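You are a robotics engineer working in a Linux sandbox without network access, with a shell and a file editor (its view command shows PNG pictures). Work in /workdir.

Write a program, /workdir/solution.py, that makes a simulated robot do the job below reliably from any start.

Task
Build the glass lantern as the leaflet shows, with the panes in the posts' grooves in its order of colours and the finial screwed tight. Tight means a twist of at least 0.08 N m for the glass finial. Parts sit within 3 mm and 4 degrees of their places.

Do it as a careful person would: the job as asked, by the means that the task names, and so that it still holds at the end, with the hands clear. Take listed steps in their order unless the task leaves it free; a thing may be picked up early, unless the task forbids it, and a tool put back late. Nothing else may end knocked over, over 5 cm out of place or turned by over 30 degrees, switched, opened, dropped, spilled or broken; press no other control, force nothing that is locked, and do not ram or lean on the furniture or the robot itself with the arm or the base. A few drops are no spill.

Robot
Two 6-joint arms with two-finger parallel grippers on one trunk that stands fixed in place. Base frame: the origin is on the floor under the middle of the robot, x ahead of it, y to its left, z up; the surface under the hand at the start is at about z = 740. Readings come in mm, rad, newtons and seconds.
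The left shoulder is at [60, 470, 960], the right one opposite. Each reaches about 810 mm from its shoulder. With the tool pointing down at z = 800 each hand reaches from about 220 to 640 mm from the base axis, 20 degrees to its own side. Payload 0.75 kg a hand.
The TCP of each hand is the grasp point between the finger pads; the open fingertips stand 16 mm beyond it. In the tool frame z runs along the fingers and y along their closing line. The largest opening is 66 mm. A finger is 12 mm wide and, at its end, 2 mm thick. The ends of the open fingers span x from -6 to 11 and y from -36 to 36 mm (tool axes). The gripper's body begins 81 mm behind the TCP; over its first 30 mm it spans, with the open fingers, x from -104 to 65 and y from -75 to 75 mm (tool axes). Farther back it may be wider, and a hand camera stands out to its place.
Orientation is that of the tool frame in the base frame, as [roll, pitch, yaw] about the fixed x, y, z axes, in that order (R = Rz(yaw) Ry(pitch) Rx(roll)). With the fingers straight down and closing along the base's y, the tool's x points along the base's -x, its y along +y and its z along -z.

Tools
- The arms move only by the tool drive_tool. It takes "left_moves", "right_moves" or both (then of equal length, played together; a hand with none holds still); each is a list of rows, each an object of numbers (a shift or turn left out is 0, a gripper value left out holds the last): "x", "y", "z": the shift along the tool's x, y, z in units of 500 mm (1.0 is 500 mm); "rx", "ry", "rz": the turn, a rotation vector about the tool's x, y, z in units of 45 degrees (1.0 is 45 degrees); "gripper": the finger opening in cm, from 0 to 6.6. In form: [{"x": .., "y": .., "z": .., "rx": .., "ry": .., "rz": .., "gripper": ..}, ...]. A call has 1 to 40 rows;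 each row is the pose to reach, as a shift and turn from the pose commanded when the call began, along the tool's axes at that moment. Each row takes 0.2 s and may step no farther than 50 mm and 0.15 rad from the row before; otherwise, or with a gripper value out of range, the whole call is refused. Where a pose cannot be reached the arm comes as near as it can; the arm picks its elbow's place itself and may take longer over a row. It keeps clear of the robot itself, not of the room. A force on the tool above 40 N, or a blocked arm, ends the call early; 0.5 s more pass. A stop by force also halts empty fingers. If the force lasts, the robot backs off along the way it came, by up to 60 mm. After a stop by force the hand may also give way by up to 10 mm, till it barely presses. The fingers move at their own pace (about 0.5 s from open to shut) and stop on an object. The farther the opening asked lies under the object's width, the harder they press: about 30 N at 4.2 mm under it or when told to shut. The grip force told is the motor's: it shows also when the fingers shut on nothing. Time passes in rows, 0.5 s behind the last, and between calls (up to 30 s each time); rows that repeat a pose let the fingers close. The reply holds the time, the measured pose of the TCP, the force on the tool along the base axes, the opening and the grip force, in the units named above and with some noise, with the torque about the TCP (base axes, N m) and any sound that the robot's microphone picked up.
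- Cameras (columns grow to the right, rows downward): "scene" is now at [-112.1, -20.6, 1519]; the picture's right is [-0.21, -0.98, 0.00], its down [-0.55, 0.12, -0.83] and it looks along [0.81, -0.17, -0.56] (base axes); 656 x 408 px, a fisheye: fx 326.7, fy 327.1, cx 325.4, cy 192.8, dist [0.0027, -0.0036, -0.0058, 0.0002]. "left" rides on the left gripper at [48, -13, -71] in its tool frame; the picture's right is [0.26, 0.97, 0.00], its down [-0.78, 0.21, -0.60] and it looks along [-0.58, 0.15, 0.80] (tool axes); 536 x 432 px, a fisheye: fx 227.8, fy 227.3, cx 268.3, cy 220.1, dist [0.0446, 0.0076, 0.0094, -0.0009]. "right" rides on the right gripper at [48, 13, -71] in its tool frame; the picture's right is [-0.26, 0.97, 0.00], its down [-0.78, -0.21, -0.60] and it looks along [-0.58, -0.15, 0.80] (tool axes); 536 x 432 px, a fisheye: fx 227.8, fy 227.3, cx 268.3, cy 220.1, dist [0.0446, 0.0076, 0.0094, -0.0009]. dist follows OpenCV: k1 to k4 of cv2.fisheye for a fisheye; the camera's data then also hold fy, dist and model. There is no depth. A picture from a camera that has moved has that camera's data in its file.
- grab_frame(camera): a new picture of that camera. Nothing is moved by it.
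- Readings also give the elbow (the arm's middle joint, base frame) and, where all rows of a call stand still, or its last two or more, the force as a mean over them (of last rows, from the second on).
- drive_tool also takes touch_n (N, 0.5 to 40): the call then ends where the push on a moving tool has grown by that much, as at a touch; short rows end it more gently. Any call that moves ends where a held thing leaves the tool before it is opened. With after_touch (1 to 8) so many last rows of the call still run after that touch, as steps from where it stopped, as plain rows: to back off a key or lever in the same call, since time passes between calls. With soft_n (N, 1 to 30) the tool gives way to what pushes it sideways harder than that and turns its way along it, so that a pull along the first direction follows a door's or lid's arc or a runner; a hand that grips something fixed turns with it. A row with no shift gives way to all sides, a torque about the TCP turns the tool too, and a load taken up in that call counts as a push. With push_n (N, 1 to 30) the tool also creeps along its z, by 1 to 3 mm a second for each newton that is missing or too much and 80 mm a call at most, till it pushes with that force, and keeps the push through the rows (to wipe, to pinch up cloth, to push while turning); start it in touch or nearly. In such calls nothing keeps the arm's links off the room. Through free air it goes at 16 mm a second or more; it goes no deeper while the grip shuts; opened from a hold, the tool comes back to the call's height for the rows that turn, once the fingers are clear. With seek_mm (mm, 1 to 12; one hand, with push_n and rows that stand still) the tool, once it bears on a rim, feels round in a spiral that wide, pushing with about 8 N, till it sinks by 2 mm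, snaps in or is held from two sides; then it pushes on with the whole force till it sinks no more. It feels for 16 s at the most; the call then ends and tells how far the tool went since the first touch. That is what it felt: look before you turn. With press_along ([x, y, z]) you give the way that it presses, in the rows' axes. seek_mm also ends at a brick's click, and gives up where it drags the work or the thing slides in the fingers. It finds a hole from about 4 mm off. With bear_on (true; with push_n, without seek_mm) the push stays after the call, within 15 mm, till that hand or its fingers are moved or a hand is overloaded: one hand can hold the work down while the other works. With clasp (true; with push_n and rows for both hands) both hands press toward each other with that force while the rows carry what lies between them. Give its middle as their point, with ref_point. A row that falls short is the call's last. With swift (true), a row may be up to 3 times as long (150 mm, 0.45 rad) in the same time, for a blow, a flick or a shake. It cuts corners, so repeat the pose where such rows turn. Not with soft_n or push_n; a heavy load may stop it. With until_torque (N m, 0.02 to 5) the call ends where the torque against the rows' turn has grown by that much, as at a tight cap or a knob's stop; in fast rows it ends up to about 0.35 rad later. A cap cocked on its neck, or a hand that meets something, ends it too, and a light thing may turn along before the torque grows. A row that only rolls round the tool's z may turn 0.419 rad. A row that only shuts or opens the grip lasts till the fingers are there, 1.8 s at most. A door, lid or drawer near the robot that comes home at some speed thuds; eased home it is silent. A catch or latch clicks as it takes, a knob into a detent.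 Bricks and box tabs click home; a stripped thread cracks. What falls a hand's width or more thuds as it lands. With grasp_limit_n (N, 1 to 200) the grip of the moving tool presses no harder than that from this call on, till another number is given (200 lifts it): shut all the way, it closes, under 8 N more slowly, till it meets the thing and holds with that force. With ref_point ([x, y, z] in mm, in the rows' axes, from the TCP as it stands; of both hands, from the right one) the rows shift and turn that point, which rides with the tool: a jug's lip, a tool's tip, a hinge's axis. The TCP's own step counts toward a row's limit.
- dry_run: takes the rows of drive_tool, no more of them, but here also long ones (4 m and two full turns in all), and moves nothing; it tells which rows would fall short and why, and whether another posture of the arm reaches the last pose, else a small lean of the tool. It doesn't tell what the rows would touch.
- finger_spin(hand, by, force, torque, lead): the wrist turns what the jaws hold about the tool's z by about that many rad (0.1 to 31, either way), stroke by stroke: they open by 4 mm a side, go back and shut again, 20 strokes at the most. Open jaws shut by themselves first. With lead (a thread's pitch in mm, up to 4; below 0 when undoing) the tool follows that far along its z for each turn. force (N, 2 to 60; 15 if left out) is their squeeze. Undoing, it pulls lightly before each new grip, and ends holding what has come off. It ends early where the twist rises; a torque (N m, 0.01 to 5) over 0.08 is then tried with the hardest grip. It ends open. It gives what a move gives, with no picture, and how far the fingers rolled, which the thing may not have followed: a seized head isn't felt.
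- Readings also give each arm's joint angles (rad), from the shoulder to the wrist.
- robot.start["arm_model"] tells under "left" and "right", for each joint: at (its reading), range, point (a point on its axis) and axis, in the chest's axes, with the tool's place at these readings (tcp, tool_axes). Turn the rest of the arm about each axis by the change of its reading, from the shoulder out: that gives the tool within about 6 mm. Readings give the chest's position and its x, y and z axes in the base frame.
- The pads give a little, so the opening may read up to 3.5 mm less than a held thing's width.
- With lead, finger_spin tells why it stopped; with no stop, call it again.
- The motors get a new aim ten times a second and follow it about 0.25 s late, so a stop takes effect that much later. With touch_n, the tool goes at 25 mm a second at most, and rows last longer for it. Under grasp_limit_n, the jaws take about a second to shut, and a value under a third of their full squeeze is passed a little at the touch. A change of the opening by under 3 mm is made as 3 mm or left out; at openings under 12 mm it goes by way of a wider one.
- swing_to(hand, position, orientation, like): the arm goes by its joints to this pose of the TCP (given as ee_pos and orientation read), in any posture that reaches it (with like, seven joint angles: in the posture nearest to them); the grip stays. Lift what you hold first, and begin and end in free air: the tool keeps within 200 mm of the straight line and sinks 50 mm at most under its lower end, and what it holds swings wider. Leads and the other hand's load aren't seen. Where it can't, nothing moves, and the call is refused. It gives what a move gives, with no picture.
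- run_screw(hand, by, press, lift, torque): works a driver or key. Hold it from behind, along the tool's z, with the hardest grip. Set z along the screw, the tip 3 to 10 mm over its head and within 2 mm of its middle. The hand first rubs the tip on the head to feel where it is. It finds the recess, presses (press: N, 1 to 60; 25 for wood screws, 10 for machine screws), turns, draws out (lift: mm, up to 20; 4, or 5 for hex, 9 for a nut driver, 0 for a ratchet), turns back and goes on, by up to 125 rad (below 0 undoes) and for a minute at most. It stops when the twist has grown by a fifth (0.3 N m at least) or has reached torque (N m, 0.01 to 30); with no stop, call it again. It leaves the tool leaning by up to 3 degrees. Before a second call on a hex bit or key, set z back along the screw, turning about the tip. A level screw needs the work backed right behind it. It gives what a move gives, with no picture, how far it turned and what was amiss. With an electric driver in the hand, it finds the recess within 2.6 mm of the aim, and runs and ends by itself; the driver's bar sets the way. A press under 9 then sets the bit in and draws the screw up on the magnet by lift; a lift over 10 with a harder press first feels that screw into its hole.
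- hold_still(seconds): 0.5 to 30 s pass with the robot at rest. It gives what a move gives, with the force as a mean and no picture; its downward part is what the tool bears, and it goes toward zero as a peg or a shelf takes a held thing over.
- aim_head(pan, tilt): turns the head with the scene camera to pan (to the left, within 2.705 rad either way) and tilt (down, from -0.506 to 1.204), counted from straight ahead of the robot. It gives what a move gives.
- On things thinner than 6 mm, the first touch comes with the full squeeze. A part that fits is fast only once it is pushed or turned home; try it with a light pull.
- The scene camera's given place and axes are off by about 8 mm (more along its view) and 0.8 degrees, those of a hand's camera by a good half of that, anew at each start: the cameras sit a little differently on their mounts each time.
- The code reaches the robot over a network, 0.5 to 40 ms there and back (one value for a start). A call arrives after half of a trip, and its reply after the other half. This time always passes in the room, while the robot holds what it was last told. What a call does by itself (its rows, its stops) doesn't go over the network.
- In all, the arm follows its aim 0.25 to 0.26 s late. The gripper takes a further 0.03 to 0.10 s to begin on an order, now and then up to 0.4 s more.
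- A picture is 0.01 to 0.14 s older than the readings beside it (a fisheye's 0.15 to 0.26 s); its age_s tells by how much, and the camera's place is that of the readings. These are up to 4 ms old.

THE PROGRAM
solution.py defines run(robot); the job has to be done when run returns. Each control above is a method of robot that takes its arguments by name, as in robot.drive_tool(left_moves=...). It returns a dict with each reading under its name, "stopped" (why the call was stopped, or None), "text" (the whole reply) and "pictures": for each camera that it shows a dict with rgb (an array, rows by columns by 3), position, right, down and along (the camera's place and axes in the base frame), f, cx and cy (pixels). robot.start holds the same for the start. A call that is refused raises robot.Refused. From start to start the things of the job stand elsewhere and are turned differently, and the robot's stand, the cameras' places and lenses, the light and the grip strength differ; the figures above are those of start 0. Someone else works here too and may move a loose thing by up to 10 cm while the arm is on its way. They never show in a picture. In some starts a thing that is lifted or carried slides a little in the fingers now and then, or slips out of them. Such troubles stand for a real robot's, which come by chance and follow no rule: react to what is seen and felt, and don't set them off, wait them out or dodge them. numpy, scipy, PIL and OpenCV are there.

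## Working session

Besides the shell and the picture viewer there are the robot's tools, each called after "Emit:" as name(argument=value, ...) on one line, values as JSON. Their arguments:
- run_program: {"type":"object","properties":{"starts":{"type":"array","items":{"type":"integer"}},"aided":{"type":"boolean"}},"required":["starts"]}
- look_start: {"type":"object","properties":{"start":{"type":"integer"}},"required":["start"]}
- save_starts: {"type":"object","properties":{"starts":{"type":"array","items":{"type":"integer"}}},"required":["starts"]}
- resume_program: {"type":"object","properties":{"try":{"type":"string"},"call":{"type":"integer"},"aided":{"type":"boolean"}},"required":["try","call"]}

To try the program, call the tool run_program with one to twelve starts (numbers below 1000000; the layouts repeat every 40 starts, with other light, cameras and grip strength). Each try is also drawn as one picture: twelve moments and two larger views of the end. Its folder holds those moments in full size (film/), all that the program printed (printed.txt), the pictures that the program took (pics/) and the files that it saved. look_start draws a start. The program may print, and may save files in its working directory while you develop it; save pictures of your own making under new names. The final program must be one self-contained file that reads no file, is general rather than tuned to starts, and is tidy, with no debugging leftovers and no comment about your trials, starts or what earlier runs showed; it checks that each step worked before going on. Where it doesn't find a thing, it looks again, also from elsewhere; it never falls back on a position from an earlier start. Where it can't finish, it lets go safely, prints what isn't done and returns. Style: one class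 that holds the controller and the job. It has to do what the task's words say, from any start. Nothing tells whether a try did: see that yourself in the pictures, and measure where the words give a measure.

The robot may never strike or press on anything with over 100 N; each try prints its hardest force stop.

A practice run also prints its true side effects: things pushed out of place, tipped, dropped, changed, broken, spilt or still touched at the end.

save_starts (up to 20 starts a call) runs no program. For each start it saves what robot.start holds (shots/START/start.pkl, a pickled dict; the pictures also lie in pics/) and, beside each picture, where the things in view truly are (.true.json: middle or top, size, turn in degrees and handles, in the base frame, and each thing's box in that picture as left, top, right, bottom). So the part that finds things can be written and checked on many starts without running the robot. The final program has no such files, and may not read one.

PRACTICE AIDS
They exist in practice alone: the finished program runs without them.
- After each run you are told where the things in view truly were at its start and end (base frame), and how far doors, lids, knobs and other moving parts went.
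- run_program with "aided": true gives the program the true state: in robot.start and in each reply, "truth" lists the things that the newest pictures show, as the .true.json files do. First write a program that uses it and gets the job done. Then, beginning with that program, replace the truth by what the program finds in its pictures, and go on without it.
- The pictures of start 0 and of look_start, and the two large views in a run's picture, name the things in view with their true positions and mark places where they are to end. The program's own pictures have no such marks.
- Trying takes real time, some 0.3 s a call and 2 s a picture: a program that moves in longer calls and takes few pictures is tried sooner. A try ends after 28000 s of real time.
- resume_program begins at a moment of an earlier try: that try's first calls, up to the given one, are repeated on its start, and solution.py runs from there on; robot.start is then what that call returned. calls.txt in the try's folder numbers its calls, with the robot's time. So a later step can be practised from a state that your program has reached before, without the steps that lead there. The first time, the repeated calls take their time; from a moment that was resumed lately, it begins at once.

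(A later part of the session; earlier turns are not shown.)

View /workdir/tmp/m.png

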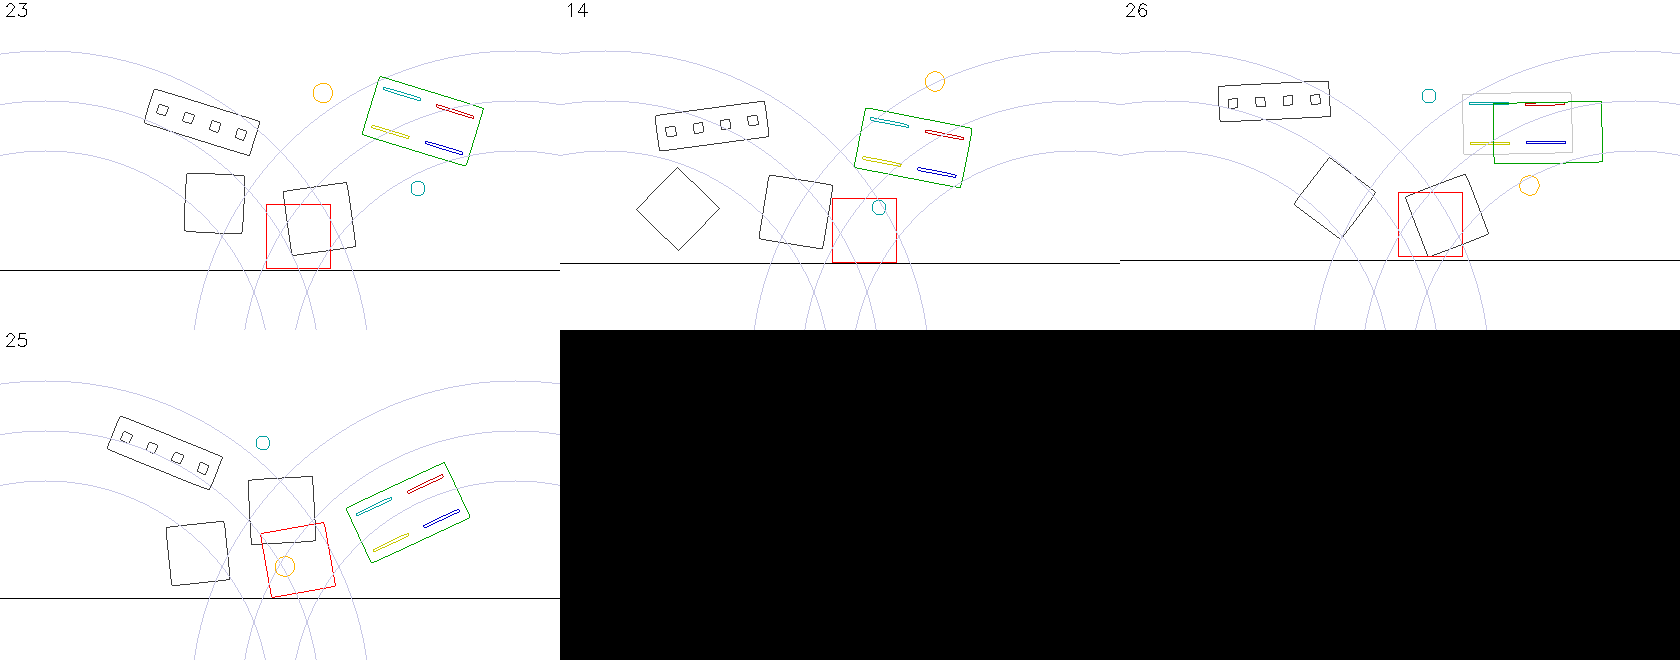

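```bash
cd /workdir && wc -l src/*.py && cat dev/mk.sh && cat src/a_head.py src/b_state.py
```

```text
  355 src/a_head.py
  156 src/b_state.py
  305 src/c_vision.py
  168 src/d_move.py
  222 src/e_plan.py
  120 src/f_find.py
  315 src/g_handle.py
   51 src/h_job.py
 1692 total
#!/bin/bash
cd /workdir; cat src/[a-z]_*.py dev/dbg.py $1 > solution.py; python -m py_compile solution.py && wc -l solution.py
"""Builds the glass lantern: tea light, four posts, four panes, roof and finial.

The arms are soft and read some degrees off, so one Kalman filter holds the pose of every
part together with the errors of joints and cameras.  It is fed by fitting edge models of
the parts to the pictures.  The last millimetre of each fit is found by touch.
Units: mm, rad, N.  Poses are 4x4 matrices; a part's origin is the middle of its foot.
"""
from collections import Counter
from contextlib import contextmanager
from functools import cache
from itertools import permutations, product
from types import SimpleNamespace

import cv2
import numpy as np
from scipy.spatial import ConvexHull
from scipy.spatial.transform import Rotation

SIDE = {"left": 1, "right": -1}
TOOLS = [f"{hand} tool" for hand in SIDE]
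TABLE = 740.0
QUARTER = np.pi / 2

# The arms: link lengths, joint limits with a reserve, how far each joint sags and sticks, and N mm per rad.
SHOULDER, UPPER_ARM, FOREARM, HAND = (60.0, 470.0, 960.0), (59.5, 0.0, 300.0), 300.0, 199.8
JOINT_LOW = np.array([-2.0, -1.5, 0.38, -2.7, 0.18, -2.95])
JOINT_HIGH = np.array([2.4, 1.2, 2.9, 2.7, 2.15, 2.95])
SAG = np.array([0.0, 0.020, 0.009, 0.0, 0.0, 0.0])
STICK = np.array([0.0045, 0.012, 0.006, 0.0015, 0.0015, 0.0035])
STIFFNESS = np.array([80e3, 230e3, 170e3, 85e3, 100e3, 25e3])
OPEN = 66.0
PAD = (2.5, 0.0, 8.0)

# Edges of one finger that its own camera sees (tool axes, y from the pad).
FINGER_EDGES = np.array([
    [[6.1, 0.17, 16.86], [-0.35, 0.04, 16.58]], [[-3.08, 0.41, 13.1], [-24.94, 6.37, -48.7]],
    [[8.22, 3.3, 14.78], [17.74, 22.78, -31.64]], [[9.08, 6.48, -40.32], [6.63, 4.29, -25.24]],
    [[11.2, 6.74, -44.32], [17.4, 7.38, -50.85]], [[14.31, 7.75, -55.22], [6.66, 7.72, -55.23]]])

# The parts.
PLINTH_HEIGHT, SOCKET, TENON, POST_LENGTH = 24.0, 43.0, 14.0, 129.0
PANE_WIDTH, PANE_HEIGHT, SKIRT, BOSS, STUD = 77.0, 113.0, 8.0, 43.0, 8.0
# The finial: its height on the roof when home, the thread's length, the twist to reach (N m), half a wrist stroke.
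FINIAL_HOME, THREAD, TWIST, STROKE = 45.5, 6.5, 0.15, 2.8
POSTS = [f"post {i}" for i in range(4)]
PANES = [f"pane {i}" for i in range(4)]
LARGE, SMALL = ("plinth", "roof", "pane stand", "post stand"), ("tea light", "finial")
LOOSE = ("roof", "tea light", "finial")
# Places on the table that are kept free, and for what.
PLACES = {"site": "plinth", "stand's home": "pane stand", "stand's goal": "pane stand"}
# The leaflet: colours round the lantern, anticlockwise from above, and the order of fitting.
AROUND = ("teal", "yellow", "red", "blue")
FITTING = ("blue", "red", "yellow", "teal")

# Colours against the table's white, as logs: brightness, red / green, green / blue; mean and spread.
COLOURS = {
    "walnut": ((-0.85, 0.27, 0.24), (0.25, 0.08, 0.10)),
    "oak": ((-0.60, 0.23, 0.40), (0.35, 0.09, 0.14)),
    "pine": ((-0.35, 0.17, 0.30), (0.25, 0.07, 0.10)),
    "slate": ((-1.15, 0.00, -0.02), (0.30, 0.07, 0.08)),
    "ivory": ((0.08, 0.04, 0.08), (0.10, 0.04, 0.05)),
    "flame": ((-0.35, 0.22, 0.70), (0.35, 0.15, 0.40)),
    "yellow": ((-0.50, 0.21, 0.85), (0.35, 0.12, 0.25)),
    "red": ((-1.15, 0.90, 0.42), (0.40, 0.35, 0.25)),
    "blue": ((-0.75, -0.22, -0.55), (0.40, 0.20, 0.30)),
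    "teal": ((-0.55, -0.70, 0.03), (0.45, 0.35, 0.13)),
}


class Setback(Exception):
    """A step did not work."""


def frame(p=(0, 0, 0), turn=(0, 0, 0)):
    """Pose from a position and a rotation vector; both may be stacked."""
    p, turn = np.broadcast_arrays(np.asarray(p, float), np.asarray(turn, float))
    m = np.zeros(p.shape[:-1] + (4, 4))
    m[..., :3, :3], m[..., :3, 3], m[..., 3, 3] = Rotation.from_rotvec(turn.copy()).as_matrix(), p, 1
    return m


def upright(x=0.0, y=0.0, z=0.0, yaw=0.0):
    """Level pose from a position and a heading, or a stack of them."""
    x, y, z, yaw = np.broadcast_arrays(x, y, z, yaw)
    return frame(np.stack([x, y, z], -1), yaw[..., None] * np.array([0.0, 0.0, 1.0]))


def twist(v):
    return frame(v[..., :3], v[..., 3:])


def untwist(m):
    return np.r_[m[:3, 3], Rotation.from_matrix(m[:3, :3]).as_rotvec()]


def inv(m):
    return np.linalg.inv(m)


def carry(m, points):
    return points @ np.swapaxes(m[..., :3, :3], -1, -2) + m[..., None, :3, 3]


def adjoint(m):
    out = np.zeros((6, 6))
    out[:3, :3] = out[3:, 3:] = m[:3, :3]
    out[:3, 3:] = np.cross(m[:3, 3], m[:3, :3].T).T
    return out


def spin(axis, angle):
    """Rotation matrix about x, y or z (0, 1, 2)."""
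    i, j, m = (axis + 1) % 3, (axis + 2) % 3, np.eye(3)
    m[i, i] = m[j, j] = np.cos(angle)
    m[j, i], m[i, j] = np.sin(angle), -np.sin(angle)
    return m


def heading(m):
    return np.arctan2(m[1, 0], m[0, 0])


def wrap(angle, period=2 * np.pi):
    return (angle + period / 2) % period - period / 2


def forward(hand, q):
    """Tool pose, and a point on and the direction of each joint's axis."""
    s, r, p = -SIDE[hand], np.eye(3), np.multiply(SHOULDER, (1, SIDE[hand], 1))
    links = ((2, s, (0, 0, 0)), (1, 1, UPPER_ARM), (1, 1, (0, 0, FOREARM)),
             (2, s, (0, 0, 0)), (1, 1, (0, 0, 0)), (2, s, (0, 0, HAND)))
    points, axes, tool = [], [], np.eye(4)
    for angle, (axis, sign, link) in zip(q, links):
        points.append(p)
        axes.append(sign * r[:, axis])
        r = r @ spin(axis, sign * angle)
        p = p + r @ link
    tool[:3, :3], tool[:3, 3] = r, p
    return tool, np.array(points), np.array(axes)


def inverse(hand, tool):
    """Joint angles (elbow up) for a tool pose, or for a stack of them; out of reach the arm is stretched."""
    s, upper, bend = -SIDE[hand], np.hypot(UPPER_ARM[0], UPPER_ARM[2]), np.arctan2(UPPER_ARM[0], UPPER_ARM[2])
    x, y, z = (tool[..., :3, 3] - HAND * tool[..., :3, 2] - np.multiply(SHOULDER, (1, SIDE[hand], 1))).T
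    elbow = np.arccos(np.clip((x * x + y * y + z * z - upper ** 2 - FOREARM ** 2) / (2 * upper * FOREARM), -1, 1))
    waist = np.arctan2(y, x)
    lift = np.arctan2(np.hypot(x, y), z) - np.arctan2(FOREARM * np.sin(elbow), upper + FOREARM * np.cos(elbow))
    a, b, c = (tool[..., i, :3].T for i in range(3))
    a, b = np.cos(waist) * a + np.sin(waist) * b, np.cos(waist) * b - np.sin(waist) * a
    a, c = np.cos(lift + elbow) * a - np.sin(lift + elbow) * c, np.sin(lift + elbow) * a + np.cos(lift + elbow) * c
    return np.array([s * waist, lift - bend, elbow + bend, s * np.arctan2(b[2], a[2]),
                     np.arccos(np.clip(c[2], -1, 1)), s * np.arctan2(c[1], -c[0])]).T


def mount(hand):
    """Where a hand's camera is meant to sit on the tool."""
    s, m = SIDE[hand], frame((48, -13 * SIDE[hand], -70.5))
    axes = [[0.2555 * s, -0.7755, -0.578], [0.967, 0.2055 * s, 0.153 * s], [0.0, -0.5975, 0.802]]
    m[:3, :3] = Rotation.from_matrix(axes).as_matrix()
    return m


def square(hx, hy, z, x=0.0, y=0.0):
    return np.array([(x + hx, y + hy, z), (x - hx, y + hy, z), (x - hx, y - hy, z), (x + hx, y - hy, z)], float)


def circle(r, z):
    a = np.arange(32) * np.pi / 16
    return np.c_[r * np.cos(a), r * np.sin(a), np.full(32, z)]


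def grid(*axes):
    return np.array(list(product(*axes)), float)


def rim(corners):
    """The edges round a polygon."""
    return np.stack([corners, np.roll(corners, 1, 0)], 1)


def walls(low, high):
    """The edges of a block between two polygons."""
    return np.r_[rim(low), rim(high), np.stack([low, high], 1)]


def solid(*corners):
    """Convex body: its corners, and its faces as rows (normal, offset)."""
    corners = np.concatenate(corners)
    hull = ConvexHull(corners)
    return SimpleNamespace(corners=corners[hull.vertices], faces=np.unique(hull.equations.round(4), axis=0))


def placed(body, m):
    normals = body.faces[:, :3] @ m[:3, :3].T
    return SimpleNamespace(corners=carry(m, body.corners), faces=np.c_[normals, body.faces[:, 3] - normals @ m[:3, 3]])


def along(edges, weights, count):
    """Points spread over edges in proportion to their weights, and the edges' directions there."""
    ends = np.cumsum(weights)
    at = (np.arange(count) + 0.5) * ends[-1] / count
    i = np.searchsorted(ends, at)
    run = edges[i, 1] - edges[i, 0]
    return edges[i, 1] - run * ((ends[i] - at) / weights[i])[:, None], run / np.linalg.norm(run, axis=1)[:, None]


def shape(edges, solids, paint, outlines=(), period=2 * np.pi):
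    """A part's model.  Paint maps colours to points in the part; outlines are its round bodies."""
    edges = np.concatenate(edges)
    lengths = np.linalg.norm(edges[:, 1] - edges[:, 0], axis=1)
    cloud = np.concatenate([along(edges, lengths, int(lengths.sum() / 6))[0]] + [s.corners for s in solids])
    return SimpleNamespace(edges=edges, solids=solids, paint=paint, outlines=outlines, period=period, cloud=cloud,
                           half=np.abs(cloud[:, :2]).max(0))


def block(hx, hy, height, paint):
    low, high = square(hx, hy, 0), square(hx, hy, height)
    return shape([walls(low, high)], [solid(low, high)], paint, period=np.pi)


def make_shapes():
    h = PLINTH_HEIGHT
    low, high = square(64, 64, 0), square(64, 64, h)
    sockets = [rim(square(5.9, 5.9, h, x, y)) for x, y, _ in square(SOCKET, SOCKET, 0)]
    ring = [rim(circle(22.4, h + 6)), rim(circle(19.9, h + 6))]
    spots = grid((-54, -27, 0, 27, 54), (-54, -27, 0, 27, 54), (h,))
    plinth = shape([walls(low, high)] + ring + sockets, [solid(low, high)], {"walnut": spots}, period=QUARTER)

    w, g, e = 9.0, 2.7, 4.1
    section = np.array([(w, w), (g, w), (g, e), (-g, e), (-g, w), (-w, w), (-w, -w), (w, -w), (w, -g), (e, -g), (e, g), (w, g)])
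    foot, top = (np.c_[section, np.full(12, z)] for z in (TENON, POST_LENGTH))
    post = shape([rim(top), rim(square(w, w, TENON)), np.stack([foot, top], 1)[[0, 1, 4, 5, 6, 7, 8, 11]]],
                 [solid(square(w, w, TENON), square(w, w, POST_LENGTH)), solid(square(5, 5, 0), square(5, 5, TENON))],
                 {"oak": grid((-7, 7), (-7, 7), (50, 90, 127))})

    hem, low, high = square(55.4, 55.4, 0), square(58, 58, SKIRT), square(58, 58, 11)
    flat, boss = square(39.7, 39.7, 23.6), solid(circle(15.9, 23.6), circle(15.9, BOSS))
    roof = shape([rim(hem), walls(low, high), rim(flat), rim(circle(15.9, BOSS))],
                 [solid(hem, hem + (0, 0, SKIRT)), solid(low, high), solid(square(52, 52, 11), flat), boss,
                  solid(square(2, 2, BOSS), square(2, 2, BOSS + STUD))],
                 {"slate": grid((-51, -25, 25, 51), (-51, -25, 25, 51), (9,))}, [boss], QUARTER)

    body = solid(circle(19.2, 0), circle(19.2, 18.2))
    light = shape([rim(circle(19.2, 18.2))], [body, solid(square(3, 3, 18), square(2, 2, 38))],
                  {"ivory": circle(14, 18)[::4], "flame": grid((0,), (0,), (24, 27, 30, 33))}, [body], 0)

    knob = solid(circle(9, 9), circle(14, 12.7), circle(14, 22), circle(10, 26), circle(4, 28))
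    finial = shape([rim(circle(8.9, 0)), rim(circle(14, 22))], [knob, solid(circle(8.9, 0), circle(8.9, 9))],
                   {"teal": np.r_[circle(9, 20)[::4], [(0, 0, 23)]]}, [knob], 0)

    return {"plinth": plinth, "post": post, "roof": roof, "tea light": light, "finial": finial,
            "pane": block(PANE_WIDTH / 2, 2, PANE_HEIGHT, {"glass": grid((-28, 0, 28), (0,), (60, 100))}),
            "post stand": block(110, 35, 22, {"pine": grid((-100, -55, 0, 55, 100), (-26, 26), (22,))}),
            "pane stand": block(108, 60, 26, {"pine": grid((-100, 0, 100), (-53, 0, 53), (26,))})}


@cache
def finger_solids(opening):
    out = []
    for s in (1, -1):
        blade = np.array([(-2, 0, 17), (7.6, 0, 17), (-2, 2.4, 17), (7.6, 2.4, 17), (-26, 6.5, -53), (11, 6.5, -44),
                          (-26, 26, -40), (19, 25, -36), (19, 7, -53)])
        for corners in (blade, grid((-27, 21), (7, 42), (-38, -81))):
            out.append(solid((corners + (0, opening / 2, 0)) * (1, s, 1)))
    return out


@cache
def gripper_solids(hand, opening):
    rail, bracket = solid(grid((-35, 35), (-75, 75), (-81, -125))), solid(grid((-104, 40), (-30, 30), (-81, -150)))
    camera = solid(carry(mount(hand), grid((-14, 14), (-14, 14), (-22, 4))))
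    return finger_solids(opening) + [rail, bracket, camera]


def leaning(tilt):
    """The tool pointing down and this much toward +x, with its camera on the low side."""
    return frame(turn=np.multiply.outer(np.pi - np.asarray(tilt), (0, 1, 0)))


def grasps(height, width, headings, tilts, best, shifts=0, pad=PAD):
    """Ways to take a part at this height, with a shift from its middle for each tilt: tool poses in its frame, and costs."""
    turn, tilt = grid(np.arange(headings) * 2 * np.pi / headings, tilts).T
    poses = upright(z=height, yaw=turn) @ upright(np.resize(shifts, len(tilt))) @ leaning(tilt) @ inv(frame(pad))
    return SimpleNamespace(poses=poses, cost=0.6 * np.square(tilt - best), width=width,
                           opening=min(width + 20, OPEN) if width else OPEN)


def worth(ease, options):
    """How good grasps are that leave the joints this much ease; -1 if out of reach."""
    return np.where(ease > 0.03, np.minimum(ease, 3 * ease - 0.3) - options.cost, -1)


def loss(score):
    return np.square(0.55 - score)


def held_at(options, places):
    """The same grasps about each of several places in a part."""
    return SimpleNamespace(poses=(places[:, None] @ options.poses).reshape(-1, 4, 4), cost=np.tile(options.cost, len(places)),
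                           width=options.width, opening=options.opening)


def make_grasps():
    tilts = np.array([0, 0.15, 0.3, 0.45, 0.6, 0.68, 0.75, 0.83, 0.9])
    return {"plinth": grasps(PLINTH_HEIGHT + 4, 45, 12, tilts, 0.1, pad=(4, 0, 14)),
            "tea light": grasps(16, 38, 24, tilts, 0.1, pad=(3, 0, 10)),
            "post": grasps(POST_LENGTH - 21, 18, 4, tilts, 0.2),
            "pane": grasps(PANE_HEIGHT - 17, 4, 2, tilts[:8], 0.15, np.maximum(50 * tilts[:8] - 27, 0)),
            "roof": grasps(36, 32, 12, tilts, 0.1),
            "finial": grasps(18, 28, 24, tilts, 0.0, pad=(2, 0, 11)),
            "screwing": grasps(17, 28, 24, (0,), 0.0, pad=(0, 0, 8)),
            "pulling": grasps(55, 4, 1, tilts[3:7], 0.5, -22),
            "pushing": grasps(13, 0, 1, tilts[2:7], 0.4, -5, pad=(-2, 0, 17))}


# Where the parts belong, in the plinth's frame.
QUARTERS = upright(yaw=np.arange(4) * QUARTER)
POST_SEATS = QUARTERS @ upright(-SOCKET, -SOCKET, PLINTH_HEIGHT - TENON)
PANE_SEATS = (QUARTERS[:, None] @ upright(0, -SOCKET, PLINTH_HEIGHT) @ QUARTERS[::2]).reshape(8, 4, 4)
ROOF_SEATS = QUARTERS @ upright(z=PLINTH_HEIGHT - TENON + POST_LENGTH - SKIRT)
LIGHT_SEATS = upright(z=PLINTH_HEIGHT, yaw=np.arange(12) * np.pi / 6)
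FINIAL_SEATS = LIGHT_SEATS @ upright(z=ROOF_SEATS[0, 2, 3] + FINIAL_HOME - PLINTH_HEIGHT)
# Close fits: their depth, the part's half diagonal, and how it is worked in.
FITS = {"post": SimpleNamespace(depth=TENON, radius=7.3, tilt=0.24, off=-3, on=1, push=1.6, caught=1.5),
        "tea light": SimpleNamespace(depth=6, radius=19.2, tilt=0.1, off=-3, on=1, push=1.6, caught=1.2),
        "roof": SimpleNamespace(depth=SKIRT, radius=76, tilt=0.05, off=5, on=-4, push=0, caught=0)}
SEATS = {"roof": ROOF_SEATS, "tea light": LIGHT_SEATS, "finial": FINIAL_SEATS}


def project(view, points):
    """Fisheye picture coordinates of points in the camera's axes."""
    r = np.hypot(points[..., 0], points[..., 1]) + 1e-9
    t = np.arctan2(r, points[..., 2])
    k, t2 = view.dist, t * t
    d = t * (1 + t2 * (k[0] + t2 * (k[1] + t2 * (k[2] + t2 * k[3])))) / r
    return points[..., :2] * d[..., None] * view.focal + view.centre


def pixels(view, uv):
    """Row and column of each picture point, held within the picture."""
    uv = np.clip(uv + 0.5, 0, np.array(view.open.shape[::-1]) - 1).astype(int)
    return uv[..., 1], uv[..., 0]


def hidden(eye, points, solids, grown):
    """Which points lie behind or in one of the solids, each grown by that much."""
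    out, rays = np.zeros(len(points), bool), points - eye
    for body in solids:
        slope = rays @ body.faces[:, :3].T + 1e-12
        t = (grown - body.faces[:, 3] - body.faces[:, :3] @ eye) / slope
        out |= np.where(slope < 0, t, 0).max(1).clip(0) < np.where(slope > 0, t, 1).min(1).clip(None, 1)
    return out


class LanternBuilder:
    """The controller and the job."""

    def __init__(self, robot):
        self.robot, self.reading = robot, robot.start
        self.random = np.random.default_rng(0)
        self.shapes, self.grasps = make_shapes(), make_grasps()
        self.nodes, self.cov = {}, np.zeros((0, 0))
        self.joints, self.aim, self.opening, self.casts = {}, {}, {}, {}
        self.doubtful, self.seated, self.held, self.last_view = set(), set(), None, None
        self.front, self.turn, self.moves = None, 0, Counter()
        self.add("head", None, np.eye(4), (0, 0, 0, 0, 0, 0))
        self.add("scene", "head", np.eye(4), (6, 6, 10, 0.012, 0.012, 0.012))
        for hand in SIDE:
            self.add(f"{hand} shoulder", None, np.eye(4), (4, 4, 3, 0.001, 0.001, 0))
            self.add(f"{hand} arm", f"{hand} shoulder", np.eye(4), (0.02, 0.015, 0.015, 0.05, 0.03, 0.03))
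            self.nodes[f"{hand} arm"].offset = np.zeros(6)
            self.add(f"{hand} tool", f"{hand} arm", np.eye(4), (0, 0, 0, 0, 0, 0))
            self.add(hand, f"{hand} tool", mount(hand), (3, 3, 5, 0.006, 0.006, 0.006))
        self.take(robot.start)

    # ------------------------------------------------------------------ what is known

    def add(self, name, parent, pose, sigma, kind=None):
        """Enters a frame, whose pose is relative to its parent, with six uncertainties."""
        slot = slice(len(self.cov), len(self.cov) + 6)
        self.cov = np.pad(self.cov, (0, 6))
        self.nodes[name] = SimpleNamespace(parent=parent, pose=pose, slot=slot, offset=None, colour=None,
                                           shape=self.shapes.get(kind), grasps=self.grasps.get(kind), found=False)
        self.loosen(name, sigma)

    def loosen(self, name, sigma):
        slot = self.nodes[name].slot
        self.cov[slot, slot] += np.diag(np.square(sigma) + 1e-12)

    def reset(self, name, parent, pose, sigma):
        """Forgets what was known about a frame."""
        node = self.nodes[name]
        node.parent, node.pose = parent, pose
        self.cov[node.slot], self.cov[:, node.slot] = 0, 0
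        self.loosen(name, sigma)

    def pose(self, name):
        if name is None:
            return np.eye(4)
        return self.pose(self.nodes[name].parent) @ self.nodes[name].pose

    def between(self, base, name):
        return inv(self.pose(base)) @ self.pose(name)

    def sensitivity(self, base, name):
        """How the errors in the filter move a frame, in its own axes, against another."""
        out = np.zeros((6, len(self.cov)))
        for link, sign in ((name, 1), (base, -1)):
            while link is not None:
                node = self.nodes[link]
                if node.offset is None:
                    out[:, node.slot] += sign * adjoint(self.pose(link))
                else:
                    hand = link.split()[0]
                    _, points, axes = forward(hand, self.joints[hand] + node.offset)
                    out[:, node.slot] += sign * adjoint(self.pose(node.parent)) @ np.c_[np.cross(points, axes), axes].T
                link = node.parent
        return adjoint(inv(self.pose(name))) @ out

    def doubt(self, base, name):
        g = self.sensitivity(base, name)
        return g @ self.cov @ g.T

    def observe(self, base, name, pose, sigma):
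        """Takes in that one frame has this pose in another."""
        shift = untwist(inv(self.between(base, name)) @ pose)
        self.correct(self.sensitivity(base, name), shift, np.diag(np.square(sigma)))

    def correct(self, g, shift, noise):
        """The filter's update for a measured shift, to which the errors contribute by g."""
        gain = self.cov @ g.T @ np.linalg.inv(g @ self.cov @ g.T + noise)
        change, keep = gain @ shift, np.eye(len(self.cov)) - gain @ g
        self.cov = keep @ self.cov @ keep.T + gain @ noise @ gain.T
        for node in self.nodes.values():
            if node.offset is None:
                node.pose = node.pose @ twist(change[node.slot])
            else:
                node.offset += change[node.slot]
        self.place_arms()

    def attach(self, name, parent):
        """Lets a part ride with another frame from now on."""
        node, step = self.nodes[name], np.eye(len(self.cov))
        step[node.slot] = self.sensitivity(parent, name)
        node.pose, node.parent = self.between(parent, name), parent
        self.cov = step @ self.cov @ step.T

    def slacken(self, name, play):
        """Allows for a part having slid by about so much.  In a hand it stays midway between the pads, and square to them."""
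        node = self.nodes[name]
        self.loosen(name, np.multiply(play, (1, 1, 1, 0.012, 0.012, 0.012)))
        if node.parent in TOOLS:
            closing, middle = node.pose[1, :3], carry(inv(node.pose), np.array([PAD])) * (0, 0, 1)
            face = np.cross((0, 0, 1), closing.round())
            slopes = np.array([np.r_[closing, np.cross(middle[0], closing)], np.r_[0, 0, 0, np.cross(face, closing)]])
            self.correct(slopes @ self.sensitivity(node.parent, name), [-carry(node.pose, middle)[0, 1], -face @ closing],
                         np.diag(np.square((0.3, 0.009 if name in POSTS + PANES else 1e3))))

    def family(self, name):
        """A part and all that stand in it."""
        return [name] + [m for n, node in self.nodes.items() if node.parent == name for m in self.family(n)]

    @contextmanager
    def imagine(self, name, pose):
        """Lets a part be elsewhere for the length of a thought."""
        node = self.nodes[name]
        kept, node.pose = node.pose, pose
        try:
            yield
        finally:
            node.pose = kept

    def parts(self, without=()):
        return [n for n, node in self.nodes.items() if node.found and n not in without]

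    def place_arms(self):
        for hand in SIDE:
            node = self.nodes[f"{hand} arm"]
            node.pose = forward(hand, self.joints[hand] + node.offset)[0]

    def take(self, reply):
        """Takes in the robot's readings.  An arm that has moved has new play in its joints."""
        self.reading = reply
        for hand in SIDE:
            tool = frame(reply[f"{hand}_ee_pos"], Rotation.from_euler("xyz", reply[f"{hand}_orientation"]).as_rotvec())
            q = inverse(hand, tool)
            travel = np.abs(q - self.joints.get(hand, q + 1)).max()
            self.joints[hand], self.opening[hand] = q, reply[f"{hand}_grip_width"]
            if travel > 0.003:
                self.reset(f"{hand} tool", f"{hand} arm", np.eye(4), (0.5, 0.5, 0.5, 0.002, 0.002, 0.002))
                self.loosen(f"{hand} arm", np.full(6, 0.0007 * min(1.0, travel) ** 0.5))
        self.place_arms()
        return reply

    def solids(self, names):
        return [placed(body, self.pose(n)) for n in names for body in self.nodes[n].shape.solids]

    def robot_solids(self, camera):
        """What of the robot can block a camera's sight."""
        out = []
        for hand in SIDE:
            tool = self.pose(f"{hand} tool")
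            out += [placed(body, tool) for body in finger_solids(self.opening[hand])]
            if hand != camera:
                out += [placed(body, tool) for body in gripper_solids(hand, OPEN)[-3:]]
                _, points, _ = forward(hand, self.joints[hand])
                cube, spine = grid((-45, 45), (-45, 45), (-45, 45)), [*points[1:4], tool[:3, 3] - 130 * tool[:3, 2]]
                out += [solid(a + cube, b + cube) for a, b in zip(spine, spine[1:])]
        return out
```

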